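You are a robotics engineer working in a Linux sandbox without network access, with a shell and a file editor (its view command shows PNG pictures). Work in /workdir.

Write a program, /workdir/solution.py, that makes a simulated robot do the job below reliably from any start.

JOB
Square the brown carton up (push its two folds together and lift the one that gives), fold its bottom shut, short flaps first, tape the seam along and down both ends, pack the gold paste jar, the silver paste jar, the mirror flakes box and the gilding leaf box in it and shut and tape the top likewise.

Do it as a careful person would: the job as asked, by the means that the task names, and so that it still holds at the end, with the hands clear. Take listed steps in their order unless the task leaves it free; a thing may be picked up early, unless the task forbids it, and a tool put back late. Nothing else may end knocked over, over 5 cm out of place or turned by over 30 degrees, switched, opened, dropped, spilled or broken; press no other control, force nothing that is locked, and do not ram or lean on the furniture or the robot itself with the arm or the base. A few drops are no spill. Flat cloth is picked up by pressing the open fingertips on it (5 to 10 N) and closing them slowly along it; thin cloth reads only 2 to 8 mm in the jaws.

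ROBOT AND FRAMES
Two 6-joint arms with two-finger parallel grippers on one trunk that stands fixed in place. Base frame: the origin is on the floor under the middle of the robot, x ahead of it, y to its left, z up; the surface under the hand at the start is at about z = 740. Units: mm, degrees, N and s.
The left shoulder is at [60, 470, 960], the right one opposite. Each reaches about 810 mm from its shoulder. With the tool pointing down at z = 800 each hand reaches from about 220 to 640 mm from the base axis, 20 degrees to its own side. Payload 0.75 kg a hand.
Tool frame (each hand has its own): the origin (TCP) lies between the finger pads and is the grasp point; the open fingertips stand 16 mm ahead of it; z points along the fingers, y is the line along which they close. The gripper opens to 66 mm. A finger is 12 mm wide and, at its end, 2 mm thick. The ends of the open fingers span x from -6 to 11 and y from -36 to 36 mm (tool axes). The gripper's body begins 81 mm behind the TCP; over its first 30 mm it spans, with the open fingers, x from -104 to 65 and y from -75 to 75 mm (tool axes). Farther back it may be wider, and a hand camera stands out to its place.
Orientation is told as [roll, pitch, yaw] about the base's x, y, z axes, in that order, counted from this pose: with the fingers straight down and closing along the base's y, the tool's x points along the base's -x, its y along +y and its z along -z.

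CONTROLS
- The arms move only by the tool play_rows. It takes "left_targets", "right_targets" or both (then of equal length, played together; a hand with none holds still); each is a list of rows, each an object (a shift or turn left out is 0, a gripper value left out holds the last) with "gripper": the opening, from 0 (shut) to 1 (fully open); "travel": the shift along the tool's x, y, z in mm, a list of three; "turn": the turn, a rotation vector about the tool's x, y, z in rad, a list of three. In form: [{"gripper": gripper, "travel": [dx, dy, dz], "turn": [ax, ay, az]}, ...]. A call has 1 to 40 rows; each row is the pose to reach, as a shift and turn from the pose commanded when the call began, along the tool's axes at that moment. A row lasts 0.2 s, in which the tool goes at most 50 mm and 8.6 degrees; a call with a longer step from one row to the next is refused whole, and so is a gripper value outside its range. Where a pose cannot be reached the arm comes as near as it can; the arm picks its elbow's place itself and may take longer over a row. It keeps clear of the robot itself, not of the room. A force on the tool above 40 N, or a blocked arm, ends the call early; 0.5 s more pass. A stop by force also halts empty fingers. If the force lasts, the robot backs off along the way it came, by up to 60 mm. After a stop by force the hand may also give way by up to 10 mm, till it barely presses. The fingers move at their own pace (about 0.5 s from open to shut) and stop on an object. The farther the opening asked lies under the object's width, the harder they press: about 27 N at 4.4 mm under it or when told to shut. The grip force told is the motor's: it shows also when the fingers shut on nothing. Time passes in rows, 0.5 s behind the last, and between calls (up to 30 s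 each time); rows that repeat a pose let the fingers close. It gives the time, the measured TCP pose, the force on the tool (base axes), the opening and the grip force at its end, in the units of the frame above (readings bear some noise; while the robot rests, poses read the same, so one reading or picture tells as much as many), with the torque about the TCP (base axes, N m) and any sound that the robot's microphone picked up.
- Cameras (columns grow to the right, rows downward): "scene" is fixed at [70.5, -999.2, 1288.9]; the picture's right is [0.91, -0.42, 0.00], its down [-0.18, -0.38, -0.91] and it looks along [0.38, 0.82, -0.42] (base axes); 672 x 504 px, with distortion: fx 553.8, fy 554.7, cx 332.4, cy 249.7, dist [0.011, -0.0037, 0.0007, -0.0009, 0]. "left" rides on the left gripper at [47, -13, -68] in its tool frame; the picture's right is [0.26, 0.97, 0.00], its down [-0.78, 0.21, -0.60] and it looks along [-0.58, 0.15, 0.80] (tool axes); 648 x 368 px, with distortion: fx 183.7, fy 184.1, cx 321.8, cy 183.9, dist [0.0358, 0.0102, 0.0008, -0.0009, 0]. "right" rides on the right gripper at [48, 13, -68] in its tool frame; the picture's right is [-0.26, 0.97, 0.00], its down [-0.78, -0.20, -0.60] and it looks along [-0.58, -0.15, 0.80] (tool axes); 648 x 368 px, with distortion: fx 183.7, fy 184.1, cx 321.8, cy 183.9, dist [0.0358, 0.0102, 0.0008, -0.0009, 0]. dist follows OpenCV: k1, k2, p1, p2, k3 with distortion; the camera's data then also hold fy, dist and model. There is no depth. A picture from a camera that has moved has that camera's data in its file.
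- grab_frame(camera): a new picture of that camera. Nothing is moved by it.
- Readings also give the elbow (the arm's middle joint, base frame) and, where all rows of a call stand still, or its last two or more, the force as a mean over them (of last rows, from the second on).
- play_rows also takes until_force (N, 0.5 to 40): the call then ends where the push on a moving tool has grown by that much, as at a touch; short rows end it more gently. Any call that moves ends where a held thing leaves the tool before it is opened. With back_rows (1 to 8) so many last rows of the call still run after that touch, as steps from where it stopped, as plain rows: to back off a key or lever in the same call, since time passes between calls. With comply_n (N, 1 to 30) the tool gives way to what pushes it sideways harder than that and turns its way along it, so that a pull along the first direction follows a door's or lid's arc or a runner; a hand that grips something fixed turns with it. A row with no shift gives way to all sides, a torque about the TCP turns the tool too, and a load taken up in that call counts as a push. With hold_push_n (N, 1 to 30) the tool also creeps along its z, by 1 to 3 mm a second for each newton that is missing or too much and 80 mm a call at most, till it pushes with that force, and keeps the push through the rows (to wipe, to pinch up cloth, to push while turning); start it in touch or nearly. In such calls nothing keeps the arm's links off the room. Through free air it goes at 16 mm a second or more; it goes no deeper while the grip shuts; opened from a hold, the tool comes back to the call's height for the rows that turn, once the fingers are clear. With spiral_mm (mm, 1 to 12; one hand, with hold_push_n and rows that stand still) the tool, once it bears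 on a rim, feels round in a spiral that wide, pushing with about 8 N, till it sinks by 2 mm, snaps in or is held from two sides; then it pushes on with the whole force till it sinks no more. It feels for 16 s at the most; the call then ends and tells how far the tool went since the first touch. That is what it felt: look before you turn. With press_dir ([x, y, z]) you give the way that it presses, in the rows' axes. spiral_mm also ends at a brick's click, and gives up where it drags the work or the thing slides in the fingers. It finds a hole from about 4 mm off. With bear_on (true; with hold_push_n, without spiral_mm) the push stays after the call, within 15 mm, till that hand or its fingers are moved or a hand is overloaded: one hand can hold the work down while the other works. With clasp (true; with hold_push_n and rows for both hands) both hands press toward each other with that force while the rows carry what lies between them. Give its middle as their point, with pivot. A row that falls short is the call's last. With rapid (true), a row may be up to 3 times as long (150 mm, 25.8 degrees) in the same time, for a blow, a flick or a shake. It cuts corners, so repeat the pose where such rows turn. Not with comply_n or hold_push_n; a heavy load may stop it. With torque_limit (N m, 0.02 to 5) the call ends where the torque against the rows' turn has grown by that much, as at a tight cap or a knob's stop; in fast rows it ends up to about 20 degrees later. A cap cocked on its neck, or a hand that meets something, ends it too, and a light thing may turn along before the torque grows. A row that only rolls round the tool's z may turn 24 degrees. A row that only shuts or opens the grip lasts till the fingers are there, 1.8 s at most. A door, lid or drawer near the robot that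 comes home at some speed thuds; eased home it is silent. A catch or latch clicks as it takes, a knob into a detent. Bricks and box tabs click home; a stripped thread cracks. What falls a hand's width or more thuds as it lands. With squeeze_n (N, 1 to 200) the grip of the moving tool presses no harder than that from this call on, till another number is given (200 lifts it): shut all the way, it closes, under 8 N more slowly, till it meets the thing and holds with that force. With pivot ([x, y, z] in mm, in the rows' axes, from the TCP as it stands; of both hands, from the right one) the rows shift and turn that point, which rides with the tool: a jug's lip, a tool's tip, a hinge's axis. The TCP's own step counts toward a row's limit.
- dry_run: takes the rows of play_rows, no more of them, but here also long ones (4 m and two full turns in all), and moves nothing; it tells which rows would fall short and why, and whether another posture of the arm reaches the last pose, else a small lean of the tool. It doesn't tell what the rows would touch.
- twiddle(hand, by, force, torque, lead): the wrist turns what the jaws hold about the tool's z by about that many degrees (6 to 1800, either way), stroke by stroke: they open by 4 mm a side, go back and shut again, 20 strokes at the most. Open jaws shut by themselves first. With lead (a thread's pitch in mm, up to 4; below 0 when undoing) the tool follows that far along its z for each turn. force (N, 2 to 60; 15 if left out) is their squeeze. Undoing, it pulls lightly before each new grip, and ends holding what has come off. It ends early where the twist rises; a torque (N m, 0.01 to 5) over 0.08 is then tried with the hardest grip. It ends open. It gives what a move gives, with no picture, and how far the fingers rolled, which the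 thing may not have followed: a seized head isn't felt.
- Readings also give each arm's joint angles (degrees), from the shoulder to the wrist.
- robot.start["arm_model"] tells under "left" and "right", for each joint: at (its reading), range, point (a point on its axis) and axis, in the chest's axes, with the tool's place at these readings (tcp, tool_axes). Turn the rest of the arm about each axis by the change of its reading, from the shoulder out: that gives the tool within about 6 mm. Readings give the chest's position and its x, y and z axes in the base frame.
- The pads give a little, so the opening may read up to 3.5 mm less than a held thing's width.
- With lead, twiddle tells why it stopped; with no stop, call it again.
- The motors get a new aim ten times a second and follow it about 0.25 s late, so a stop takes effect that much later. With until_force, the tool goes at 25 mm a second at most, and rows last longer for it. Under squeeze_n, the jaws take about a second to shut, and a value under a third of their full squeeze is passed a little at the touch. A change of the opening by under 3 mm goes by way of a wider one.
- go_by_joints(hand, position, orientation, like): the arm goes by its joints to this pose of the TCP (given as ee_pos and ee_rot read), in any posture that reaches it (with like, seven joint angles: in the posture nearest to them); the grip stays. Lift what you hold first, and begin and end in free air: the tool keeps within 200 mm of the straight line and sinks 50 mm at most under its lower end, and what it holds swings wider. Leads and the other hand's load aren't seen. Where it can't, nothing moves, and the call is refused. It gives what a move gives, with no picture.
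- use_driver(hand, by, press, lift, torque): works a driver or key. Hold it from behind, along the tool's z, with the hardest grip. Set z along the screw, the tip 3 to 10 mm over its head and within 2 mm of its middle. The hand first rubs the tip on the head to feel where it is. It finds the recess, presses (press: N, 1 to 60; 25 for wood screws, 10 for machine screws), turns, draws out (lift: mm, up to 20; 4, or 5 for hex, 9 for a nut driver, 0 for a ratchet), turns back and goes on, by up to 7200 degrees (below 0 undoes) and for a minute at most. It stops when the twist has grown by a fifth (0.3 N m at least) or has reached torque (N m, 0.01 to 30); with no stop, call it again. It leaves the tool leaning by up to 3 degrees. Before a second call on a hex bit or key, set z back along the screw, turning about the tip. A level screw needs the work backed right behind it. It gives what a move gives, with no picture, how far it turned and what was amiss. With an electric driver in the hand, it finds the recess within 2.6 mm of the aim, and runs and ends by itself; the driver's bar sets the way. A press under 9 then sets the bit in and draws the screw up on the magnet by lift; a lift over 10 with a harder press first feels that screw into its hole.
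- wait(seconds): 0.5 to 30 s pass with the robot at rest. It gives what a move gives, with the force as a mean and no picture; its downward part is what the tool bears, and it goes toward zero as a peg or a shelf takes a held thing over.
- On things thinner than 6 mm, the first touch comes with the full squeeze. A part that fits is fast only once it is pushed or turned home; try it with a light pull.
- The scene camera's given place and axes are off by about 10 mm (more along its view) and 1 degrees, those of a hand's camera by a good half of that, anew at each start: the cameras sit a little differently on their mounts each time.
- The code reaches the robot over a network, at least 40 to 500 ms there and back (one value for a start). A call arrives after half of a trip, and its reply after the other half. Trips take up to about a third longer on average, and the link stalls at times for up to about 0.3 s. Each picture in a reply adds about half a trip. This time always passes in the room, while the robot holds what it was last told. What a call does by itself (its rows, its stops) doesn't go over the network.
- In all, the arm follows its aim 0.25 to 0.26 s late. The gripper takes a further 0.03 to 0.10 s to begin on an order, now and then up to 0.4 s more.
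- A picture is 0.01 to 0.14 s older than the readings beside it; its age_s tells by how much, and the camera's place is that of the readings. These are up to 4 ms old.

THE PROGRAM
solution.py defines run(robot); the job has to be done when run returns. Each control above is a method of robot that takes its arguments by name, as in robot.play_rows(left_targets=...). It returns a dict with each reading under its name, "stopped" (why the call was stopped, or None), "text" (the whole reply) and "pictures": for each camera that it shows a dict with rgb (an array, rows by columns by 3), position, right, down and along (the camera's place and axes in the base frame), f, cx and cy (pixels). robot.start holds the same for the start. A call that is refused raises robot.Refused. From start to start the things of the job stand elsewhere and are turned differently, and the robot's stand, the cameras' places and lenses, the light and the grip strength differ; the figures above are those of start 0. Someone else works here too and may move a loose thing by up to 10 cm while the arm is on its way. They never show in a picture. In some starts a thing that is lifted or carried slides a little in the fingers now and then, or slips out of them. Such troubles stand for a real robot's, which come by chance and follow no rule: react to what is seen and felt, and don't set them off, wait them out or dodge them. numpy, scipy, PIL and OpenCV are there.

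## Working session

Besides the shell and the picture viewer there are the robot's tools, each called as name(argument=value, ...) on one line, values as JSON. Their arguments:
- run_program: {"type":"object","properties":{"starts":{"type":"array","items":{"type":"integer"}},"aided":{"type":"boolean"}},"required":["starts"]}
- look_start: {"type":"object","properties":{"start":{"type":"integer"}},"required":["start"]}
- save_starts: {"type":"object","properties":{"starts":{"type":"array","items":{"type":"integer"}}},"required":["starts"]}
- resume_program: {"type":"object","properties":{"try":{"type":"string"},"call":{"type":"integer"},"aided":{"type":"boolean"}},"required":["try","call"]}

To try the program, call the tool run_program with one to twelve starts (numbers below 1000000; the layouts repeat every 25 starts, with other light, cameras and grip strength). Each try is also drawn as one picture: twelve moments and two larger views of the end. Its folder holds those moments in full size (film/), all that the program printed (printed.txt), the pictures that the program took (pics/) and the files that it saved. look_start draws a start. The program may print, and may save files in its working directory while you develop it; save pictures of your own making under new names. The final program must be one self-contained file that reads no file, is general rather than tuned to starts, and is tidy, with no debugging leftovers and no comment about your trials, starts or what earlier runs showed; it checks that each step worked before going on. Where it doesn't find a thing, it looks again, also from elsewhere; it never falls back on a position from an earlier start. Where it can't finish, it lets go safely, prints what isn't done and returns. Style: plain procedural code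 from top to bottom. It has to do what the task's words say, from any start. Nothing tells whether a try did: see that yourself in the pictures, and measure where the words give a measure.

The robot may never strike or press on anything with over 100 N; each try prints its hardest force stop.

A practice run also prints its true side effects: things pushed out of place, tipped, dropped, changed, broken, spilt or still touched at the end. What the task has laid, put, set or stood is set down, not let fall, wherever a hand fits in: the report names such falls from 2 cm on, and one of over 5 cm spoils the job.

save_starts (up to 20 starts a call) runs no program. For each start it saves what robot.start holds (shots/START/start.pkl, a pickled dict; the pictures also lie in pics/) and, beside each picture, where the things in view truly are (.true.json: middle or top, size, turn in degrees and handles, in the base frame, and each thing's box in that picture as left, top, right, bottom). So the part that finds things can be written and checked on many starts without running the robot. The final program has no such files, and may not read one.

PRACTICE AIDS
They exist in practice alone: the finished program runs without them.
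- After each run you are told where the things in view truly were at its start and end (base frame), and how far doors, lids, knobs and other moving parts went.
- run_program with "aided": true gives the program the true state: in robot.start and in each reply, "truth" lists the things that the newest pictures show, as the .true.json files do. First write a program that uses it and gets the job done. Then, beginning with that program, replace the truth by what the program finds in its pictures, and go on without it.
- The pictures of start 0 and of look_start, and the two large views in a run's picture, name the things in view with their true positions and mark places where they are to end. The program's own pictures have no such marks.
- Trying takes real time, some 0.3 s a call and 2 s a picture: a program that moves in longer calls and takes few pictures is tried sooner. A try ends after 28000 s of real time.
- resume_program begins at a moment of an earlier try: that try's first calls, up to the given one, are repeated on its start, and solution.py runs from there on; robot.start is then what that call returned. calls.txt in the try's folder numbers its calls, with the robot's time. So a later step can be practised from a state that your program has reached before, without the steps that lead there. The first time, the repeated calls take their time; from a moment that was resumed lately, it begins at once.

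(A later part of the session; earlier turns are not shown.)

```bash
cd /workdir/dev; cat box.py
```

```text
FINGERS = np.array([(x * (5.5 + 22.5 * t) - 3.5 * t, y * (2 + 26 * t), -61 * t) for t in np.linspace(0, 1, 31) for x in (-1, 1) for y in (-1, 1)])


def rim(at=None):
    """The middle of the standing carton's upper rim, and its axes: x along the seam, away from the robot."""
    at = S["at"] if at is None else at
    return vec(at[0], at[1], TABLE + (161.8 if S["stance"] == "on its flaps" else 92.8)), rot(Z, at[2])


def on_flap(hinge, out, R, angle, radius, gap):
    """Shut fingers on the outside of a flap that is bent by angle, and the push that it takes there; in the rim's axes."""
    c, s = cs(angle)
    along, normal, points = Z * c - out * s, out * c + Z * s, FINGERS @ R.T
    lift = 1 + gap - (points @ normal)[points @ along + radius <= FLAP].min()
    return tip(hinge + radius * along + lift * normal, R), -normal * ramp(angle, 10, 90)


def short_flap(hand, angle, gap=0):
    tilt = (2, np.interp(angle, [0, 90, 130], [-38, -30, -21]), 50) if hand == "left" else (26, -8, 67)
    return on_flap(vec(101.7 * SIDE[hand], 13 if hand == "left" else 42, -3.9), SIDE[hand] * X, slant(np.eye(3), *tilt), angle, 38 + gap, gap)


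def long_flap(hand, angle, gap=0):
    u = np.interp(angle, [55, 70], [35, 20]) if hand == "right" else -20
    return on_flap(vec(u, -71.7 * SIDE[hand], 0), -SIDE[hand] * Y, slant(np.eye(3), 45 * SIDE[hand], -10, 90 * SIDE[hand]),
                   angle, np.interp(angle, [-40, -15, 55], [50, 62, 48]), gap)


def at_flaps(flap, hands, angle, gap=0, lift=0, aside=0):
    return {h: compose(rim(), nudge(flap(h, angle, gap)[0], vec(0, -SIDE[h] * aside, lift, 0, 0, 0))) for h in hands}


def fold(flap, hands, a, b, force=0, step=7):
    angles = np.linspace(a, b, abs(b - a) // step + 2)[1:]
    play({h: solve(h, [compose(rim(), flap(h, angle)[0]) for angle in angles]) for h in hands},
         push={h: force * rim()[1] @ flap(h, b)[1] for h in hands})


def pause(seconds):
    S["last"] = S["robot"].wait(seconds=seconds)


def lift_off(hands, mm):
    move({h: up(aim(h), mm) for h in hands}, push={h: 0 * Z for h in hands})


def raise_long():
    """Bring the splayed long flaps upright again, out of the hands' way."""
    angle = int(S["at"][6:].min())
    approach_carton(lambda: at_flaps(long_flap, BOTH, angle, 0, 70, 45), SHUT)
    move(at_flaps(long_flap, BOTH, angle, 0, 0, 45))
    move(at_flaps(long_flap, BOTH, angle), mm=8)
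    fold(long_flap, BOTH, angle, 15)
    fold(long_flap, BOTH, 15, -30, 0, 12)
    lift_off(BOTH, 70)
    set_bends(0, -6)
    find_carton()


def fold_short():
    """Fold both short flaps well past level, since they spring back."""
    approach_carton(lambda: at_flaps(short_flap, BOTH, -8, 14, 15, 45), SHUT)
    move(at_flaps(short_flap, BOTH, -8, 4), mm=15)
    fold(short_flap, BOTH, -8, 80, 4)
    fold(short_flap, BOTH, 80, 130, 6)
    pause(3)
    fold(short_flap, BOTH, 130, 55, 0, 12)
    lift_off(BOTH, 65)
    set_bends(75, S["at"][6:].mean())
    find_carton()
    if S["at"][4:6].min() < 55:
        raise Trouble("the short flaps didn't fold")


def crease_short(end):
    """In the empty carton: pinch a short flap toward its wall, so that it stays level by itself."""
    def pinch(z):
        return {"right": compose(rim(), tip(vec(90.4 * end, 46, z - 3.9), slant(np.eye(3), 29, 0, 90)))}
    approach_carton(lambda: {"left": REST["left"], **pinch(45)}, {"right": 0.7})
    settle("right", within=2.5)
    move(pinch(-40), mm=9)
    jaws("right", 0.39)
    pause(2)
    jaws("right", 0.6)
    move(pinch(45), mm=12)


def hold_short_and_fold_long():
    """In the full carton: hold the short flaps down while the first long flap folds over them, then fold the second."""
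    def holder(z):
        return {"left": compose(rim(), tip(vec(0, 25, z - 3.9), slant(np.eye(3), -8, 0, 90)))}
    approach_carton(lambda: {**at_flaps(long_flap, ["right"], -25, 10, 50), **holder(95)}, {"left": 1, "right": 0})
    move({**at_flaps(long_flap, ["right"], -25, 6), **holder(40)}, mm=20)
    settle("left")
    move(holder(-15), mm=5, push={"left": -3 * Z})
    fold(long_flap, ["right"], -25, 62, 5)
    move(holder(30), mm=12, push={"left": 0 * Z})
    move(holder(95))
    fold(long_flap, ["right"], 62, 70, 5)
    set_carton(S["stance"], np.r_[S["at"][:4], 88, 88, 70, S["at"][7]])
    travel(at_flaps(long_flap, ["left"], -25, 16, 50), SHUT)
    move(at_flaps(long_flap, ["left"], -25, 12))
    fold(long_flap, ["left"], -25, 70, 4)


def shut_flaps():
    if S["at"][6:].min() < -25:
        raise_long()
    fold_short()
    if S["stance"] == "upright":
        hold_short_and_fold_long()
    else:
        for end in 1, -1:
            crease_short(end)
        set_bends(88, 0)
        find_carton()
        approach_carton(lambda: at_flaps(long_flap, BOTH, -12, 10, 50), SHUT)
        move(at_flaps(long_flap, BOTH, -12, 4), mm=20)
        fold(long_flap, BOTH, -12, 70, 5)
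    fold(long_flap, BOTH, 70, 90, 11, 4)
    pause(5)
    proud = max(tool(h)[0][2] - aim(h)[0][2] for h in BOTH)
    fold(long_flap, BOTH, 90, 25, 0, 10)
    lift_off(BOTH, 50)
    set_bends(88, 45)
    find_carton()
    if proud > 10 or S["at"][6:].min() < 30:
        raise Trouble("the flaps didn't fold down")


GUN_HOLD = tip(GUN_GRIP - 24 * Z, frame(vec(cs(39)[1], 0, -cs(39)[0]), -Y))
GUN_SAG = compose((GUN_GRIP - 24 * Z, rot(Y, 8)), (24 * Z - GUN_GRIP, np.eye(3)))


def gun_grasp(at):
    """The hand on the gun's handle; a little askew where the wrist needs it, which the jaws put right by turning the gun."""
    for skew in 0, 4, -4, 8, -8, 12, -12:
        pose = compose(gun_on_table(at), tip(GUN_GRIP - 24 * Z, rot(Z, skew) @ GUN_HOLD[1]))
        path = trace("right", [up(pose, z) for z in range(0, 61, 10)])
        if path and ease(path) > 4:
            return pose
    raise Trouble("I can't reach the tape gun")


def take_gun():
    for _ in range(4):
        before = S["gun"]
        travel({"right": up(gun_grasp(before), 62)}, {"right": 0.8})
        S["gun"] = find("tape gun", before, fit_gun, spot_gun, look("right"))
        pose = gun_grasp(S["gun"])
        if steps(aim("right"), up(pose, 62), 10, 6) < 1:
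            break
    else:
        raise Trouble("I can't get at the tape gun")
    move({"right": up(pose, 48)})
    settle("right", within=3)
    move({"right": up(pose, 10)}, mm=15)
    settle("right")
    move({"right": pose}, mm=4)
    settle("right")
    if not 17 < jaws("right", 0) < 27:
        jaws("right", 0.8)
        raise Trouble("I didn't get hold of the tape gun")
    G = S["gun in hand"] = compose(inverse(GUN_HOLD), GUN_SAG)
    S["load"]["right"] = 0.45, G[0] + 20 * G[1][:, 0]
    S["holds"]["right"], S["home"] = "gun", ("right", "gun", S["gun"], pose)
    S["held"]["right"] = np.array([np.r_[G[0] + G[1] @ vec(x, y, 0), r] for x, y, r in ((-135, -17, 22), (36, 8, 58), (125, -40, 36))])
    move({"right": up(pose, 50)}, mm=7)


def put_gun_back():
    pose = S["home"][3]
    travel({"right": up(pose, 55)})
    move({"right": up(pose, 35)}, mm=8)
    S["load"]["right"] = 0.2, S["load"]["right"][1]
    move({"right": pose}, mm=5)
    S["load"]["right"], S["holds"]["right"], S["held"]["right"] = (0.0, np.zeros(3)), None, np.zeros((0, 4))
    jaws("right", 0.8)
    move({"right": up(pose, 62)})


def roller_at(x, z, pitch, slack=0, aside=0):
    """The right hand's goal that puts the gun's roller at x along the seam and z over it. pitch is the gun's, and slack
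    is how far it has turned in the fingers under the push."""
    c, s = cs(pitch)
    R = np.column_stack([vec(-c, 0, s), vec(-s, 0, -c), -Y])
    turned = compose(S["gun in hand"], (GUN_GRIP - rot(Z, slack) @ GUN_GRIP, rot(Z, slack)))
    return {"right": compose(rim(), compose((vec(x, -aside, z + BOARD) - R @ ROLLER, R), inverse(turned)))}


def heard(sound):
    return sound in str(S["last"].get("heard"))


def tape_seam():
    """The left hand holds the flaps down while the gun rolls up the far end, along the seam and down the near end, and cuts."""
    def across(z):
        return {"left": compose(rim(), tip(vec(-30, 0, z + BOARD), frame(vec(cs(50)[1], 0, -cs(50)[0]), Y), (9, 0, 16)))}

    def beside(u, z):
        return {"left": tip(rim()[0] + rim()[1] @ vec(u, 58, z + BOARD), frame(vec(0, -cs(62)[1], -cs(62)[0]), X), (9, 0, 16))}
    take_gun()
    approach_carton(lambda: {**across(85), **roller_at(145, -40, -100, aside=60)}, {"left": 1})
    ahead = rim()[1][:, 0]
    settle("left")
    move(across(2), mm=6, push={"left": -8 * Z})
    move(across(-1), mm=1, push={"left": -16 * Z})
    move(roller_at(128, -52, -100), mm=12)
    settle("right")
    for x, force in (94, 7), (88, 9), (80, 11):
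        move(roller_at(x, -52, -100), mm=3, push={"right": -force * ahead})
        move(roller_at(x, -25, -100), mm=3)
        if heard("rip"):
            break
    else:
        raise Trouble("the tape didn't stick")
    move(roller_at(x, -3, -100), mm=3)
    move(roller_at(109, 10, -100), mm=2, push={"right": -ahead - 2 * Z})
    move(roller_at(98, 12, -100), mm=2, push={"right": -6 * Z})
    move(roller_at(41, 11, -106, 6), mm=5, push={"right": -8 * Z})
    move(across(40), mm=10, push={"left": 0 * Z})
    set_bends(90, 90)
    travel(beside(0, 35), {"left": 0})
    move(beside(0, -1), mm=4, push={"left": -16 * Z})
    move(roller_at(-85, 11, -106, 6), mm=6)
    move(roller_at(-98, 11, -140, 6), mm=10, deg=3)
    move(roller_at(-100, 12, -140, -6), mm=5, deg=2, push={"right": 0 * Z})
    for x, z, pitch in (-122, 8, -140), (-127, -5, -141), (-122, -16, -143):
        move(roller_at(x, z, pitch, -3), mm=4)
    move(roller_at(-113, -24, -143, -6), mm=3, push={"right": 5 * ahead})
    move(roller_at(-113, -45, -143, -6), mm=4)
    for pitch in -135, -128, -120, -112, -104:
        move(roller_at(-114 - 0.3 * max(0, pitch + 132), -41, pitch, -6), mm=10, deg=3)
        if heard("snap"):
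            break
    else:
        raise Trouble("the tape wasn't cut")
    move(roller_at(-145, -41, -125, -3), mm=8, push={"right": 0 * Z})
    move(roller_at(-140, 60, -100))
    lift_off(["left"], 40)
    travel({"left": REST["left"]})
    put_gun_back()
    find_carton()
    if S["at"][6:].min() < 72:
        raise Trouble("the tape doesn't hold the flaps")


def turn_over():
    """Clasp the long walls between the open hands and turn the carton end over end onto its taped bottom."""
    def clasp(angle, gap=0, lift=0):
        at = S["at"][:3] + (WORK - S["at"][:3]) * ramp(angle, 0, 120)
        F, T = rot(Z, np.interp(angle, [0, 70, 140, 180], [S["at"][2], -8, -8, WORK[2]])), rot(Y, angle)
        low = min((T @ vec(x, 0, z))[2] for x in (-104, 104) for z in (-92, 73.3))
        c, s = cs(np.interp(angle, [0, 180], [22, -37]))
        return {h: compose((vec(at[0], at[1], TABLE - low + lift), F),
                           tip(-SIDE[h] * (73.4 + gap + 5.5 * abs(s)) * Y, T @ frame(vec(0, SIDE[h] * c, -s), -SIDE[h] * X))) for h in BOTH}
    approach_carton(lambda: clasp(0, 40, 40), OPEN)
    move(clasp(0, 10))
    settle(*BOTH)
    move(clasp(0), mm=3)
    hold(BOTH, 3, push={h: 12 * SIDE[h] * rim()[1][:, 1] for h in BOTH})
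    move(clasp(0, 0, 42), mm=5)
    play({h: solve(h, [clasp(a, 0, 42)[h] for a in range(0, 181, 4)]) for h in BOTH},
         push={h: 12 * SIDE[h] * rim(WORK)[1][:, 1] for h in BOTH})
    move(clasp(180), mm=3)
    move(clasp(180, 20), mm=5, push={h: 0 * Z for h in BOTH})
    move(clasp(180, 60, 130))
    set_carton("upright", np.r_[WORK, 90, 0, 0, 0, 0])
    find_carton()


def splay():
    """Bend the long top flaps outward, so that the hands get in."""
    def flaps(angle, lift=0):
        c, s = cs(angle)
        return {h: compose(rim(), tip(vec(0, -SIDE[h] * (70 + 48 * s), 48 * c + lift), slant(np.eye(3), 15 * SIDE[h], 0, 0), (3.5, 33 * SIDE[h], 16)))
                for h in BOTH}
    approach_carton(lambda: flaps(-25, 60), OPEN)
    move(flaps(-25), mm=15)
    play({h: solve(h, [flaps(a)[h] for a in range(-19, 101, 7)]) for h in BOTH})
    pause(2)
    play({h: solve(h, [flaps(a)[h] for a in range(88, 39, -12)]) for h in BOTH})
    lift_off(BOTH, 90)
    set_bends(0, -54)
    find_carton()
    if S["at"][6:].max() > -35:
        raise Trouble("the top flaps don't stay open")


def pack(name):
    """Set an item in the middle of the carton and push it to its end: the jars side by side at the near end, the boxes beyond."""
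    def plan():
        if not any(grasps(name, S["items"][name], things(name), True)) and parking(name, WORK_ZONE, []):
            put_aside(name, WORK_ZONE, [])
        for upright in True, False:
            for way in grasps(name, S["items"][name], things(name), upright):
                return way, None
        raise Trouble(f"I can't get at the {name}")

    def inside(u, z):
        return {hand: compose((rim()[0] * (1, 1, 0), rim()[1]), tip(vec(u, w * (z < 100), TABLE + ITEMS[name][2] - 9 + z),
                                                                    slant(np.eye(3), SIDE[hand] * (lean if z < 100 else 18), 0, 90 * SIDE[hand])))}
    hand, _ = take_item(name, plan)
    end = -1 if "jar" in name else int(name != list(ITEMS)[-1])
    if "box" in name:
        w, lean = 15 * SIDE[hand], 14
    else:
        w, lean = (-22 * SIDE[hand], 0) if S["jar side"] == SIDE[hand] else (36 * SIDE[hand], 18)
    travel(inside(0, 165))
    settle(hand)
    move(inside(0, 25), mm=20)
    settle(hand)
    move(inside(19 * end, 22), mm=8)
    let_go(hand, inside(19 * end, 0)[hand])
    if "jar" in name:
        S["jar side"] = np.sign(w)
    if end:
        move(inside(19 * end, 28), mm=12)
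        move(inside(-18 * end, 28), mm=15, grip={hand: 0})
        move(inside(-18 * end, 0), mm=12)
        move(inside(18 * end, 0), mm=6)
        move(inside(3 * end, 0))
        for opening in 0.6, 0.8, 1, 0.5:
            jaws(hand, opening)
    move(inside(0, 30))
    move(inside(0, 165))
    find_carton()


STEPS = [("look the table over", survey), ("square the carton up", square_up), ("stand it bottom up", stand_up),
         ("fold the bottom shut", shut_flaps), ("tape the bottom", tape_seam), ("turn it over", turn_over), ("open the top", splay),
         *[("pack the " + name, partial(pack, name)) for name in ITEMS], ("fold the top shut", shut_flaps), ("tape the top", tape_seam)]
```

```bash
cd /workdir/dev; cat cam.py room.py go.py
```

```text
def told_camera(pic):
    U, _, V = np.linalg.svd(np.column_stack([pic["right"], pic["down"], pic["along"]]))
    return vec(*pic["position"]), U @ V


def view_of(name, pic):
    view = dict(pic, name=name, seat=told_camera(pic), arms={h: (read_joints(h), width(h)) for h in SIDE})
    if name in SIDE:
        view["seat"] = compose(inverse(read_pose(name)), view["seat"])
        view["q"], view["width"] = view["arms"].pop(name)
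    return view


def camera(view):
    name = view["name"]
    seat = nudge(view["seat"], S["mount"][name])
    return compose(pose_at(name, view["q"] + S["offset"][name]), seat) if name in SIDE else seat


def project(view, points, cam=None):
    p, R = cam or camera(view)
    c = (np.asarray(points, float) - p) @ R
    x, y = np.moveaxis(c[..., :2] / np.maximum(c[..., 2:], 1e-3), -1, 0)
    k1, k2, p1, p2 = view["dist"][:4]
    r = np.minimum(x * x + y * y, 9)
    x, y = np.clip(x, -9, 9), np.clip(y, -9, 9)
    d = 1 + k1 * r + k2 * r * r
    return np.stack([view["f"] * (x * d + 2 * p1 * x * y + p2 * (r + 2 * x * x)) + view["cx"],
                     view["fy"] * (y * d + p1 * (r + 2 * y * y) + 2 * p2 * x * y) + view["cy"]], -1)


def rays(view, pixels):
    K = np.array([[view["f"], 0, view["cx"]], [0, view["fy"], view["cy"]], [0, 0, 1]])
    xy = cv2.undistortPointsIter(np.asarray(pixels, float).reshape(-1, 1, 2), K, vec(*view["dist"]), None, None, (3, 30, 1e-5))
    return np.c_[xy[:, 0], np.ones(len(xy))] @ camera(view)[1].T


def on_level(view, pixels, z):
    d, p = rays(view, pixels), camera(view)[0]
    return p + d * ((z - p[2]) / d[:, 2:])


def in_picture(view, pixels, margin=3):
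    return ((pixels > margin) & (pixels < vec(*view["rgb"].shape[1::-1]) - 1 - margin)).all(-1)


def hand_balls(hand, opening):
    """Balls (x, y, z, radius in the tool's frame) that cover the hand; the first twelve are the fingers."""
    fingers = [(x, s * (opening / 2 + y), z, r) for x, y, z, r in ((3.5, 2, 11, 5), (2, 5, -5, 10), (-10, 12, -25, 11), (10, 12, -25, 11),
                                                                  (-16, 16, -48, 14), (16, 16, -48, 14)) for s in (-1, 1)]
    bar = [(x, y, -85, 16) for x in (-10, 10) for y in (-63, -38, -13, 13, 38, 63)]
    return np.array(fingers + bar + [(54, 13 * SIDE[hand], -82, 13), (33, 13 * SIDE[hand], -84, 9), (-92, 0, -113, 30),
                                     (-52, 0, -125, 20), (-8, 0, -120, 34), (0, 0, -155, 38), (0, 0, -200, 36)])


def arm_balls(hand, q, opening):
    pose, elbow, wrist, _ = chain(hand, q)
    balls = np.vstack([hand_balls(hand, opening), S["held"][hand]])
    t = np.arange(1, 7)[:, None] / 6
    points = np.vstack([pose[0] + balls[:, :3] @ pose[1].T, wrist + t * (elbow - wrist), elbow + t[:4] * (shoulder(hand) - elbow)])
    return S["base"][hand][0] + points @ S["base"][hand][1].T, np.r_[balls[:, 3], [36] * 10]


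def box_distance(points, box):
    p, R, half = box
    d = np.abs((points - p) @ R) - half
    return np.linalg.norm(np.maximum(d, 0), axis=-1) + np.minimum(d.max(-1), 0)


def clearance(hand, path, boxes, opening=66, first=0):
    """The least gap between the arm on this path and the boxes, leaving out the first balls."""
    balls = [arm_balls(hand, q, opening) for q in path]
    points = np.array([p[first:] for p, _ in balls])
    return min([(box_distance(points, box) - balls[0][1][first:]).min() for box in boxes] + [999])


def arm_gap(paths, opening=66):
    gaps = []
    for k in range(max(map(len, paths.values()))):
        (a, ra), (b, rb) = [arm_balls(h, paths[h][min(k, len(paths[h]) - 1)], opening) for h in SIDE]
        gaps.append((np.linalg.norm(a[:, None] - b, axis=2) - ra[:, None] - rb).min())
    return min(gaps)


def ease(path):
    """Degrees that a joint path keeps from the joints' ends, the stretched elbow and the straight wrist."""
    q = np.array(path)
    return min((q - Q_MIN).min(), (Q_MAX - q).min(), (q[:, 2].min() - 20) / 2, np.abs(q[:, 4]).min() - 6)


def trace(hand, poses, q=None):
    """The joint path through these poses, or None where the arm can't follow them."""
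    path = []
    for pose in poses:
        q = joints_for(hand, pose, q)
        if q is None or (path and np.abs(q - path[-1]).max() > 25):
            return None
        path.append(q)
    return path


TABLE_TOP = (vec(500, 0, TABLE - 100), np.eye(3), vec(1000, 2000, 100))
STAND = (vec(-120, 0, 733), np.eye(3), vec(300, 2000, 100))
BOARD, FLAP = 3.4, 72
CORNERS = np.array([(x, y, z) for x in (-1, 1) for y in (-1, 1) for z in (-1, 1)])
ITEMS = {"gold paste jar": vec(52, 52, 36), "silver paste jar": vec(52, 52, 36),
         "mirror flakes box": vec(80, 46, 34), "gilding leaf box": vec(85, 50, 28)}
ROLLER, GUN_GRIP = vec(141.5, -51, 0), vec(-56, -17, 0)


def corners(box):
    return box[0] + (CORNERS * box[2]) @ box[1].T


def block(pose, middle, half):
    return pose[0] + pose[1] @ middle, pose[1], vec(*half)


def drum(box):
    ring = [(*cs(a), z) for a in range(0, 360, 15) for z in (-1, 1)]
    return box[0] + (ring * box[2]) @ box[1].T


def panels(C, wall=90, bends=(0,) * 8):
    """The carton's walls and flaps as boxes. C's x runs along the seam and its z toward the end whose flaps are the
    first four bends: the short ones at -x and +x, then the long ones at -y and +y."""
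    c, s = cs(wall)
    walls = [(-100 * X, vec(-s, -c, 0), 70, 41.6), (100 * X, vec(s, c, 0), 70, 41.6),
             (vec(70 * c, -70 * s, 0), -Y, 100, 45.5), (vec(-70 * c, 70 * s, 0), Y, 100, 45.5)]
    boxes = []
    for k, (middle, out, half, high) in enumerate(walls):
        middle, along = middle + out * BOARD / 2, vec(out[1], -out[0], 0)
        boxes.append((middle, np.column_stack([along, out, Z]), vec(half + 1, BOARD / 2, high + 1)))
        for end, bend in (1, bends[k]), (-1, bends[k + 4]):
            R = rot(along, end * bend) @ np.column_stack([along, out, Z])
            boxes.append((middle + end * (high * Z + FLAP / 2 * R[:, 2]), R, vec(half - 3, BOARD / 2, FLAP / 2)))
    return [compose(C, box) + box[2:] for box in boxes]


def lying(x, y, yaw, wall):
    """The carton's pose as it lies on a long wall with its middle at x, y; z is toward the top flaps."""
    c, s = cs(wall)
    return compose((vec(x, y, TABLE), rot(Z, yaw)), (vec(70 * c, 0, BOARD + 70 * s), rot(X, -90)))


def item_box(name, at):
    return vec(at[0], at[1], TABLE + ITEMS[name][2] / 2), rot(Z, at[2]), ITEMS[name] / 2


def item_points(name, at, top_only=False):
    points = (drum if "jar" in name else corners)(item_box(name, at))
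    return points[1::2] if top_only else points


def gun_on_table(at):
    return vec(at[0], at[1], TABLE + 29), rot(Z, at[2])


def gun_boxes(G):
    return [block(G, vec(-88, -17, 0), (65, 11, 17)), block(G, vec(36.5, 8.5, 0), (54, 54, 25)), block(G, vec(110, -40, 0), (44, 24, 29))]


def plan_gap(points, boxes):
    """How far points are from the boxes, seen from above."""
    gaps = [np.full(points.shape[:-1], 999.0)]
    for box in boxes:
        (x, y), size, yaw = cv2.minAreaRect(corners(box)[:, :2].astype(np.float32))
        gaps.append(box_distance(points, (vec(x, y, 0), rot(Z, yaw), vec(*size, 9999) / 2)))
    return np.min(gaps, 0)


def gun_parts(G):
    return [("handle", corners(gun_boxes(G)[0])), ("roll", drum(gun_boxes(G)[1]))]


BOTH = ("left", "right")
OTHER = {"left": "right", "right": "left"}
SHUT, OPEN = dict.fromkeys(BOTH, 0), dict.fromkeys(BOTH, 1)
WORK = vec(376, -30, -19)
REST = {h: (vec(310, -370 * SIDE[h], 1030), rot(Z, 20 * SIDE[h]) @ DOWN) for h in SIDE}


def tip(p, R, at=(3.5, 0, 16)):
    """The tool's pose that puts the fingertips at p."""
    return p - R @ at, R


def up(pose, z):
    return pose[0] + z * Z, pose[1]


def away(pose, mm):
    return pose[0] + mm * unit(Z - pose[1][:, 2]), pose[1]


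def slant(F, a, b, heading):
    """The tool pointing down, turned by heading and then tipped about F's x and y."""
    return F @ rot(vec(a, b, 0), 1) @ rot(Z, heading) @ DOWN


def bearing(hand, p):
    return np.degrees(np.arctan2(p[1] - shoulder(hand)[1], p[0] - shoulder(hand)[0]))


def stretch(hand, p):
    return np.linalg.norm(p[..., :2] - shoulder(hand)[:2], axis=-1)


def things(but=None):
    gun = gun_boxes(gun_on_table(S["gun"])) if but != "gun" and S["holds"]["right"] != "gun" else []
    return (S["carton"] if but != "carton" else []) + gun + [item_box(n, at) for n, at in S["items"].items() if n != but]


def route(hand, goal, other_q):
    """A joint path to the goal that keeps clear of everything, by way of higher places nearer the shoulder if need be."""
    start, best = aim(hand), (-999, None)
    for k, (rise, pull) in enumerate([(None, 0), (0, 15), (50, 30), (110, 70), (60, 150), (170, 130), (130, 240)]):
        stops = [] if rise is None else [
            (vec(*p[:2], max(start[0][2], goal[0][2]) + rise) - min(pull, stretch(hand, p) - 230) * vec(*cs(bearing(hand, p)), 0), R)
            for p, R in (start, goal)]
        path = [S["aim"][hand]]
        try:
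            for stop in stops + [goal]:
                path += swing_path(hand, stop, path[-1])
        except Trouble:
            continue
        opening = 66 * S["grip"][hand]
        gap = min(clearance(hand, path[1:], things() + [TABLE_TOP, STAND], opening), arm_gap({hand: path, OTHER[hand]: [other_q]}, opening))
        best = max(best, (gap - k / 2, path[1:]), key=lambda b: b[0])
        if gap > 15:
            break
    if best[0] < -8:
        raise Trouble(f"the {hand} hand has no clear way to {np.round(goal[0])} {best[0]:.0f}")
    return best[1]


def travel(goals, grip=None):
    """Move through free air, the hands in the order given where they can't go together."""
    ends, paths = dict(S["aim"]), {}
    S["grip"].update(grip or {})
    for hand, goal in goals.items():
        paths[hand] = route(hand, goal, ends[OTHER[hand]])
        ends[hand] = paths[hand][-1]
    if len(paths) == 1 or arm_gap(paths) > 15:
        return play(paths)
    for hand in paths:
        play({hand: paths[hand]})


def look(*names):
    return [view_of(name, S["robot"].grab_frame(camera=name)["pictures"][name]) for name in names]


def gaze(hand, target, far=370, steep=47, aside=0):
    """A pose on the hand's own side from which its camera sees the target over the fingers."""
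    R = rot(Z, bearing(hand, target) + aside) @ rot(Y, steep - 90) @ DOWN
    eye = target - far * R[:, 2]
    return tip(eye, R @ rot(Y, 12), (48, 13 * SIDE[hand], -68))


def look_at(target, steep=47, aside=0):
    """Pictures of a place from the scene camera and from each free hand that can get a view of it."""
    goals = {}
    for hand in BOTH:
        poses = [gaze(hand, target, far, s, aside) for far, s in ((370, steep), (350, 62), (330, 75), (450, 42), (560, 35))]
        for pose in poses * (not S["holds"][hand]):
            path = trace(hand, [pose])
            if path and ease(path) > 6 and stretch(hand, pose[0]) > 260:
                goals[hand] = pose
                break
    travel(goals, {hand: 1 for hand in goals})
    return look(*goals, "scene")


SURVEY = {"left": [(330, 260, 1000, 0, 10, 0), (260, 100, 970, -20, -10, -10), (300, 120, 910, -20, -30, -50),
                   (400, 100, 920, -30, 20, -120), (460, 280, 890, -40, 40, 10), (360, 140, 920, -50, 20, 30),
                   (280, 300, 980, -50, -40, 130), (300, 240, 940, -40, 30, 20)],
          "right": [(380, -180, 1020, 0, 10, 30), (260, -160, 1000, 20, -20, 30), (280, -440, 1020, 10, -40, 60),
                    (400, -460, 940, 40, 10, 60), (330, -450, 1000, 0, 10, -10), (460, -460, 940, 50, -30, -110),
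                    (260, -360, 960, 50, -30, -100), (400, -340, 980, 20, 10, 10)]}


def survey():
    """Look the table over from many sides, calibrate on the flat carton and find everything."""
    views = []
    for order in range(8), range(6, -1, -1):
        for k in order:
            swing({h: (vec(*p[k][:3]) + 25 * (order.step < 0) * Z, slant(np.eye(3), *p[k][3:])) for h, p in SURVEY.items()})
            views += look(*BOTH)
        views += look("scene")
        at, share = calibrate(views)
        if share > 0.6:
            break
    else:
        raise Trouble("I can't make out the flat carton")
    set_carton("lying", np.r_[at, 2.2])
    S["room"] = map_table(views)
    S["gun"] = spot_gun(views)[0]
    for name in sorted(ITEMS, key=lambda n: "silver" in n):
        S["items"][name], share = spot_item(name, views)
        if share < 0.35:
            find_item(name, [])
    S["clutter"] = map_clutter(views, things())


def find(what, at, fit_at, spot, views):
    """Fit a thing where it was; if it isn't there, search the pictures, then pictures from other places."""
    last = vec(*at[:2], TABLE)
    if views:
        at, share = fit_at(at, views)
        if share > 0.45:
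            return at
    for place in [last, last, vec(420, 120, TABLE), vec(520, -100, TABLE), vec(420, -380, TABLE)]:
        views = views[-4:] + look_at(place, 62, 25 * (-1)**len(views))
        at, share = spot(views)
        if share > 0.35:
            return at
    raise Trouble(f"I can't find the {what}")


def find_item(name, views):
    S["items"][name] = find(name, S["items"][name], lambda at, v: fit_item(name, at, v), lambda v: spot_item(name, v), views)


def carton_boxes(stance, x):
    """x holds the carton's place and turn, the angle between its walls and, standing, the bends of the upper flaps."""
    if stance == "lying":
        return panels(lying(*x), x[3])
    high, lower = (116.3, 0) if stance == "on its flaps" else (47.3, 90)
    return panels((vec(x[0], x[1], TABLE + high), rot(Z, x[2])), x[3], [*x[4:]] + [lower] * 4)


def set_carton(stance, x):
    S.update(stance=stance, at=x, carton=carton_boxes(stance, x))


def set_bends(short, long):
    set_carton(S["stance"], np.r_[S["at"][:4], short, short, long, long])


def fit_carton(x, views, wide=1):
    near = [("other", corners(box)) for box in things("carton")]
    sigma = np.r_[7 * wide, 7 * wide, 2.5 * wide**0.7, 3 if x[3] > 10 else 0.5, 7, 7, 7, 7][:len(x)]
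    return fit(lambda v: carton_parts(carton_boxes(S["stance"], v)) + near, x, sigma, views, 5 if wide == 1 else 10)


def find_carton(others=()):
    """Measure the carton from both sides, starting from where it should be or else from the other guesses."""
    for steep, aside in (47, 0), (62, 20), (40, -20):
        views = look_at(np.mean([box[0] for box in S["carton"]], 0), steep, aside)
        fits = []
        for x, wide in [(S["at"], 1), (S["at"], 3)] + [(x, 3) for x in others] + [(S["at"], 8)]:
            fits.append(fit_carton(x, views, wide))
            if fits[-1][1] > 0.7:
                break
        x, share = max(fits, key=lambda f: f[1])
        if share > 0.5:
            return set_carton(S["stance"], x)
    raise Trouble("the carton isn't as it should be")


def same_place(a, b):
    return np.linalg.norm(a[:2] - b[:2]) < 8 and abs(a[2] - b[2]) < 3.5


def approach_carton(goals, grip):
    """Bring the hands up to the carton, and again if it has been moved meanwhile."""
    for _ in range(3):
        travel(goals(), grip)
        x, share = fit_carton(S["at"], look(*BOTH, "scene"))
        if share > 0.4 and same_place(x, S["at"]):
            return
        before = S["at"]
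        find_carton()
        if same_place(before, S["at"]):
            return travel(goals(), grip)
    raise Trouble("the carton keeps moving")
```

```bash
cd /workdir/dev; cat items.py flat.py main.py
```

```text
def zone(at, u0, u1, half):
    return block((vec(at[0], at[1], TABLE), rot(Z, at[2])), (u0 + u1) / 2 * X, ((u1 - u0) / 2, half, 1))


WORK_ZONE = [zone(WORK, -118, 118, 88), zone(WORK, -175, 190, 42)]
OPEN_CARTON = carton_boxes("upright", np.r_[WORK, 90, 0, 0, -55, -55])


def fits_in(hand, pose, boxes, gap=6):
    """Whether the open hand can come down to this pose and leave it again."""
    path = trace(hand, [pose, away(pose, 70)])
    return bool(path) and ease(path) > 2.5 and min(clearance(hand, path, boxes + [STAND]), clearance(hand, path, [TABLE_TOP], first=12)) > gap


def grasp_pose(name, at, heading, lean, side):
    R = rot(Z, heading) @ rot(X, side) @ rot(Y, -lean) @ DOWN
    return tip(vec(at[0], at[1], TABLE + max(ITEMS[name][2] - 16, 4 + 0.58 * abs(side))), R)


def grasps(name, at, boxes, packing):
    """The ways to take hold of an item, best first: hand, heading, lean and sideways lean."""
    ways = []
    for hand in BOTH:
        ahead = bearing(hand, at)
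        headings = [(ahead + turn, 0) for turn in range(-75, 76, 25)] if "jar" in name else [
            (at[2] + turn + off, off) for turn in (0, 180) for off in (0, -14, 14)]
        for heading, off in headings * int(stretch(hand, at) < 780):
            for lean in (10, 18, 28) if packing else (0, 15, 30, 42, 52):
                for side in 0, -10, 10, -19, 19:
                    cost = abs(lean - 15) + 2 * abs(side) + 3 * abs(off) + abs(wrap(heading - ahead)) / 6 + stretch(hand, at) / 10
                    ways += [(cost, hand, heading, lean, side)] * int(abs(wrap(heading - ahead)) < 115)
    return (way[1:] for way in sorted(ways) if fits_in(way[1], grasp_pose(name, at, *way[2:]), boxes))


def take_item(name, plan):
    """Pick an item up. plan gives the grasp, and whatever goes with it, for where the item is."""
    for _ in range(5):
        way, rest = plan()
        hand, before = way[0], S["items"][name]
        travel({OTHER[hand]: REST[OTHER[hand]], hand: away(grasp_pose(name, before, *way[1:]), 65)}, {hand: 1})
        find_item(name, look(hand))
        at = S["items"][name]
        turn = wrap(at[2] - before[2], 180) * ("box" in name)
        pose = grasp_pose(name, at, way[1] + turn, *way[2:])
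        if steps(aim(hand), away(pose, 65), 10, 8) < 1 and trace(hand, [pose]):
            break
    else:
        raise Trouble(f"I can't get at the {name}")
    move({hand: away(pose, 32)}, mm=15)
    settle(hand, within=2.5)
    move({hand: pose}, mm=10)
    if not -9 < jaws(hand, 0) - ITEMS[name][1] < 6:
        jaws(hand, 1)
        raise Trouble(f"I didn't get hold of the {name}")
    S["holds"][hand], S["held"][hand] = name, np.array([(3.5, 0, 16, ITEMS[name][0] / 2 + 2)])
    S["home"] = hand, name, S["items"].pop(name), pose
    move({hand: away(pose, 70)}, mm=20)
    return hand, rest


def let_go(hand, pose):
    """Lower the held item to this pose and open the fingers."""
    name = S["holds"][hand]
    if width(hand) < 25:
        raise Trouble(f"the {name} has slipped from the fingers")
    move({hand: pose}, mm=5)
    jaws(hand, (ITEMS[name][1] + 13) / 66)
    S["holds"][hand], S["held"][hand] = None, np.zeros((0, 4))


def parking(name, now, later):
    """The cheapest grasp and free place to put an item aside: outside the zones needed now and, if it can be, later."""
    at, boxes, found = S["items"][name], things(name), []
    for hand in BOTH:
        way = next((way for way in grasps(name, at, boxes, False) if way[0] == hand), None)
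        cells = GRID[::2, ::2][stretch(hand, GRID[::2, ::2]) < 665]
        spots = np.vstack([np.c_[cells[:, :2], bearing(hand, cells.T) + turn] for turn in (0, -25, 25, -50, 50)])
        half = 20 * ("box" in name) * np.c_[np.transpose(cs(spots[:, 2])), 0 * spots[:, 2]]
        ends = np.stack([spots - half, spots + half])
        free = ((lookup(S["room"], cell_of(ends)) > 28) & (lookup(S["clutter"], cell_of(ends)) > 65) & (plan_gap(ends, now) > 42)
                & (plan_gap(ends, boxes) > 46) & (plan_gap(ends, gun_boxes(gun_on_table(S["gun"]))) > 100)).all(0)
        cost = (np.linalg.norm(spots[:, :2] - at[:2], axis=1) + 2000 * (plan_gap(ends, later) < 42).any(0)
                + 3 * np.maximum(np.abs(stretch(hand, spots) - 450) - 120, 0) + 2 * np.abs(spots[:, 2] - bearing(hand, spots.T)))
        order = np.flatnonzero(free & bool(way))[np.argsort(cost[free & bool(way)])]
        for k in np.r_[order[:300], order[300::20]]:
            spot = spots[k]
            if fits_in(hand, grasp_pose(name, spot, spot[2], *way[2:]), boxes, 10) and (
                    cost[k] > 2000 or fits_in(hand, grasp_pose(name, spot, spot[2], 24, 0), OPEN_CARTON, 15)):
                found.append((cost[k] + 4 * way[2] + 6 * abs(way[3]), way, spot))
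                break
    return min(found, key=lambda f: f[0], default=None)


def put_aside(name, now, later):
    def plan():
        found = parking(name, now, later)
        if not found:
            raise Trouble(f"there is no room to put the {name} aside")
        _, way, to = found
        return way, (to, grasp_pose(name, to, to[2], *way[2:]))
    hand, (to, pose) = take_item(name, plan)
    travel({hand: away(pose, 70)})
    move({hand: away(pose, 18)}, mm=20)
    settle(hand, within=3)
    let_go(hand, pose)
    S["items"][name] = to
    move({hand: away(pose, 65)}, mm=20)
    find_item(name, look(hand))


def in_the_way(zones):
    return [name for name, at in S["items"].items() if plan_gap(np.vstack([item_points(name, at), at]), zones).min() < 4]


def make_room(now, later):
    """Move the items out of the zones needed now. Those that will be in the way later, or hard to pack, go too if there is
    a place where they can stay; the ones farthest from the right hand have the least choice and go first."""
    for _ in range(9):
        urgent = in_the_way(now)
        awkward = [n for n, at in S["items"].items() if n in in_the_way(later) or not any(grasps(n, at, OPEN_CARTON, True))]
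        for name in sorted(set(urgent + awkward), key=lambda n: -stretch("right", S["items"][n])):
            found = parking(name, now, later)
            if found and (name in urgent or found[0] < 2000):
                put_aside(name, now, later)
                break
        else:
            break
    if in_the_way(now):
        raise Trouble("I can't make room on the table")


def on_flat(at, u, v, z):
    return vec(at[0], at[1], TABLE) + rot(Z, at[2]) @ vec(u, v, z)


def at_fold(hand, at, u, z):
    """A fingertip set like a chisel against the flat's fold; the right jaws stay a little open to take the fold between them."""
    c, s = cs(55)
    R = rot(Z, at[2]) @ frame(vec(-SIDE[hand] * c, 0, -s), SIDE[hand] * Z)
    return tip(on_flat(at, u, 0, z), R, (3.5, -2 if hand == "left" else 7.2, 16))


def on_arc(at, angle, radius=140):
    return at_fold("right", at, 100 + radius * cs(angle)[0], BOARD + radius * cs(angle)[1])


def stand_up_path(at):
    """Poses of the right hand that pinches the squared carton's upper bottom flap and stands it at the work place."""
    start = compose(lying(*at), (vec(70 * cs(at[3])[0], -73, -102), np.eye(3)))[0]
    end, poses = on_flat(WORK, 0, -71.7, 219), []
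    for t in np.linspace(0, 1, 31):
        k = ramp(t, 0.12, 0.88)
        pitch = 18 + 72 * ramp(t, 0.12, 0.7)
        c, s = cs(pitch)
        p = start + (end - start) * k - 40 * np.sin(np.pi * k) * Y
        p[2] = TABLE + np.interp(t, [0, 0.12, 0.88, 1], [-51, 42, 42, 0]) + 219 * s + 146 * c
        poses.append((p, rot(Z, at[2] + (WORK[2] - 180 - at[2]) * k) @ frame(vec(0, c, -s), -vec(0, s, c))))
    return poses


def squaring_zone(at):
    return [zone(at, -145, 250, 125), zone(at, -240, 380, 42)]


def flat_gap(at):
    """How far the flat carton lying here is from the tape gun and the other things that have to stay put."""
    rim = np.array([on_flat(at, u, v, 0) for u in np.linspace(-100, 241, 9) for v in np.linspace(-117, 117, 7 if u in (-100, 241) else 2)])
    return min(lookup(S["clutter"], cell_of(rim)).min(), plan_gap(rim, gun_boxes(gun_on_table(S["gun"]))).min())


def can_square(at, spare):
    """Whether the flat can be squared and stood up where it lies, with this much to spare."""
    feet = np.array([on_flat(at, u, v, 0) for u in (-115, 255) for v in (-40, 40)])
    if lookup(S["room"], cell_of(feet)).min() < 10 + spare:
        return False
    moves = [("left", [at_fold("left", at, u, z) for u, z in ((-95, 2), (-150, 70), (-220, 170))]),
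             ("right", [on_arc(at, a, 150 - a / 14) for a in range(0, 141, 20)]), ("right", stand_up_path(np.r_[at[:3], 87]))]
    for hand, poses in moves:
        path = trace(hand, poses)
        if not path or ease(path) < 4 + spare / 3 or clearance(hand, path[:4], gun_boxes(gun_on_table(S["gun"])) + [STAND], 10) < 4 + spare:
            return False
    return True


def slide(start, end, lag):
    """The flat's places on its way from start to end, turning about its middle once it has gone a share lag of the way."""
    a, b, turn = on_flat(start, 70, 0, 0), on_flat(end, 70, 0, 0), np.clip(wrap(end[2] - start[2]), -125, 125)
    places = []
    for t in np.linspace(0, 1, 9):
        yaw = start[2] + turn * ramp(t, lag, 1)
        places.append(np.r_[(a + (b - a) * ramp(t, 0, 1 - lag))[:2] - 70 * vec(*cs(yaw)), yaw])
    return places


def pressing(hand, places, u, v):
    """Poses of the shut fingers that press on this spot of the flat all along its way, or None."""
    points = np.array([on_flat(at, u, v, 9) for at in places])
    lean = np.interp(stretch(hand, points).max(), [300, 520, 600, 700], [0, 15, 20, 46])
    poses = [tip(p, slant(rot(Z, bearing(hand, points[4])), 0, -lean, 0)) for p in points]
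    path = trace(hand, [up(poses[0], 60)] + poses + [up(poses[-1], 60)])
    if path and ease(path) > 3 and lookup(S["room"], cell_of(points)).min() > 20 and clearance(hand, path[1::2], [STAND], 0) > 15:
        return poses, path


def pressing_both(places):
    """The best pair of such poses for both hands, or None."""
    spots = [(u, v) for u in (-70, -20, 20, 70, 120, 170, 210) for v in (-85, 0, 85)]
    ways = {h: {s: way for s in spots for way in [pressing(h, places, *s)] if way} for h in BOTH}
    pairs = [(min(ease(a[1]), ease(b[1]), 15) + min(np.hypot(i[0] - j[0], i[1] - j[1]), 240) / 15 - abs(i[1] + j[1]) / 40, a, b)
             for i, a in ways["left"].items() for j, b in ways["right"].items() if np.hypot(i[0] - j[0], i[1] - j[1]) > 140]
    pairs.sort(key=lambda pair: -pair[0])
    return next(({"left": a[0], "right": b[0]} for _, a, b in pairs if arm_gap({"left": a[1], "right": b[1]}, 0) > 20), None)


def plan_slide():
    """The shortest slide toward a place where the flat can be squared. Turning it takes both hands; where the left
    can't reach it yet, the right brings it over without turning it."""
    def clear(places):
        return min(map(flat_gap, places)) > min(flat_gap(at), 18) - give
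    at = S["at"][:3]
    ends = [vec(x, y, yaw) for x in range(370, 480, 20) for y in range(-200, 81, 20) for yaw in (-104, -90, -78)]
    ends.sort(key=lambda e: np.linalg.norm(e[:2] - at[:2]) + 2 * abs(wrap(e[2] - at[2])) + 100 * len(in_the_way(squaring_zone(e))))
    for give in 3, 12, 25:
        for end in (e for e in ends if can_square(e, 12)):
            for places in slide(at, end, 0), slide(at, end, 0.5):
                poses = clear(places) and pressing_both(places)
                if poses:
                    return places, poses
            over = slide(at, places[4], 0)
            way = clear(places) and pressing("right", over, 98, 0)
            if way and (can_square(over[-1], 12) or pressing_both(slide(over[-1], end, 0))):
                return over, {"right": way[0]}
    raise Trouble("there is no room to square the carton")


def slide_flat(places, poses):
    make_room([zone(at, -110, 250, 125) for at in places], squaring_zone(places[-1]) + WORK_ZONE)
    before = S["at"]
    approach_carton(lambda: {**REST, **{h: up(p[0], 60) for h, p in poses.items()}}, {h: 0 for h in poses})
    if not same_place(before, S["at"]):
        return
    move({h: up(p[0], 10) for h, p in poses.items()}, mm=15)
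    move({h: p[0] for h, p in poses.items()}, mm=3, push={h: -8 * Z for h in poses})
    n = int(max(steps(a, b, 10, 4) for p in poses.values() for a, b in zip(p, p[1:]))) + 1
    play({h: solve(h, [between(a, b, (i + 1) / n) for a, b in zip(p, p[1:]) for i in range(n)]) for h, p in poses.items()})
    set_carton("lying", np.r_[places[-1], 2.2])
    move({h: up(p[-1], 15) for h, p in poses.items()}, mm=6, push={h: 0 * Z for h in poses})
    move({h: up(p[-1], 60) for h, p in poses.items()})


def raise_fold():
    """Push the two folds together, lift the right one over in an arc until the creases give, and ease it back."""
    def tips(left, right):
        return {"left": at_fold("left", at, *left), "right": at_fold("right", at, *right)}

    def arc(a, b, push):
        play({"right": solve("right", [on_arc(at, t) for t in np.linspace(a, b, abs(b - a) // 3 + 2)[1:]]), "left": [S["aim"]["left"]]}, push=push)
    wall = int(S["at"][3])
    approach_carton(lambda: {"left": at_fold("left", S["at"], -112, 70), "right": up(on_arc(S["at"], wall - 4, 155), 65)}, {"left": 0, "right": 0.16})
    at = S["at"][:3]
    u = rot(Z, at[2])[:, 0]
    move({"left": at_fold("left", at, -108, 8), "right": at_fold("right", at, 247, 14) if wall < 15 else on_arc(at, wall - 8, 156)}, mm=12)
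    settle(*BOTH)
    move({"left": at_fold("left", at, -107, 0)}, mm=2, push={"left": -3 * Z})
    low = 2 + tool("left")[0][2] - aim("left")[0][2]
    if wall < 15:
        move(tips((-107, low), (246, 8.5)), mm=2, push={"left": 0 * Z, "right": -2 * Z})
        move(tips((-96, low), (246, 8.5)), mm=3, push={"left": 2 * u})
        at = at + 5 * u
        for force, z in (10, 8.5), (18, 9), (24, 22):
            move(tips((-100, low), (240, z)), mm=1.5, push={"left": force * u - 3 * Z, "right": -force * u - 2 * (z < 9) * Z})
    else:
        move({"left": at_fold("left", at, -102, low), "right": on_arc(at, wall - 2)}, mm=4, push={"left": 0 * Z, "right": -4 * (u + Z)})
    for a, b, force in (8, 20, 18), (20, 70, 12):
        across = force * unit(on_flat(at, -100, 0, 3) - on_arc(at, b)[0])
        if wall < b:
            arc(max(a, wall), b, {"right": across, "left": -(across @ u) * u - 3 * Z})
    arc(max(70, wall), 80, {"right": -4 * u - 10 * Z, "left": 0 * Z})
    move({"left": at_fold("left", at, -150, 70)})
    move({"left": at_fold("left", at, -220, 170)})
    arc(80, 110, {"right": -9 * Z})
    arc(110, 136, {"right": u - 8 * Z})
    hold(["right"], 10)
    arc(136, 105, {"right": -5 * Z})
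    arc(105, 86, {"right": -2 * Z})
    set_carton("lying", np.r_[at + 5 * u, 87])
    move({"right": on_arc(at, 75, 185)}, mm=7, push={"right": 0 * Z})


def square_up():
    for k in range(7):
        if k or S["unsure"]:
            find_carton([np.r_[S["at"][:3], wall] for wall in (2.2, 87, 65, 35)])
        if abs(S["at"][3] - 90) < 12:
            return
        if not can_square(S["at"], 0):
            slide_flat(*plan_slide())
        else:
            make_room(squaring_zone(S["at"]), WORK_ZONE)
            raise_fold()
    raise Trouble("the carton won't stay square")


def stand_up():
    make_room(WORK_ZONE, [])
    before = lambda: tip(*stand_up_path(S["at"])[0], (0, 0, 48))
    approach_carton(lambda: {"left": REST["left"], "right": up(before(), 50)}, {"right": 0.9})
    poses = stand_up_path(S["at"])
    move({"right": before()}, mm=20)
    move({"right": poses[0]}, mm=10)
    if not 1 < jaws("right", 0) < 9:
        jaws("right", 0.9)
        move({"right": before()})
        raise Trouble("I didn't get hold of the carton's flap")
    play({"right": solve("right", [between(a, b, t) for a, b in zip(poses, poses[1:]) for t in (0.5, 1)])})
    jaws("right", 0.7)
    set_carton("on its flaps", np.r_[WORK, S["at"][3], 0, 0, 0, 0])
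    move({"right": up(poses[-1], 60)})
    find_carton()


def get_clear():
    """After a mishap: stop pushing, lift the hands and put back what they hold."""
    for hand in BOTH:
        reach = [mm for mm in (70, 35, 10) if trace(hand, [away(aim(hand), mm)], S["aim"][hand])]
        with suppress(Trouble):
            move({hand: away(aim(hand), max(reach, default=0))}, mm=10, push={hand: 0 * Z})
    for hand in BOTH:
        if S["holds"][hand] == "gun":
            put_gun_back()
        elif S["holds"][hand]:
            _, name, at, pose = S["home"]
            if width(hand) > 25:
                travel({hand: away(pose, 70)})
                let_go(hand, pose)
                move({hand: away(pose, 65)})
            S["items"][name], S["holds"][hand], S["held"][hand] = at, None, np.zeros((0, 4))


def attempt(step):
    for k in range(3):
        try:
            if k:
                get_clear()
                if "stance" in S:
                    find_carton()
            return step()
        except (Trouble, S["robot"].Refused) as trouble:
            why = trouble
    return str(why)


def run(robot):
    begin(robot)
    for hand in BOTH:
        resync(hand)
    for k, (_, step) in enumerate(STEPS):
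        why = attempt(step)
        if why:
            print(f"Stopped: {why}. Not done: {', '.join(name for name, _ in STEPS[k:])}.")
            with suppress(Trouble, robot.Refused):
                get_clear()
            break
    with suppress(Trouble, robot.Refused):
        travel(REST, OPEN)
```

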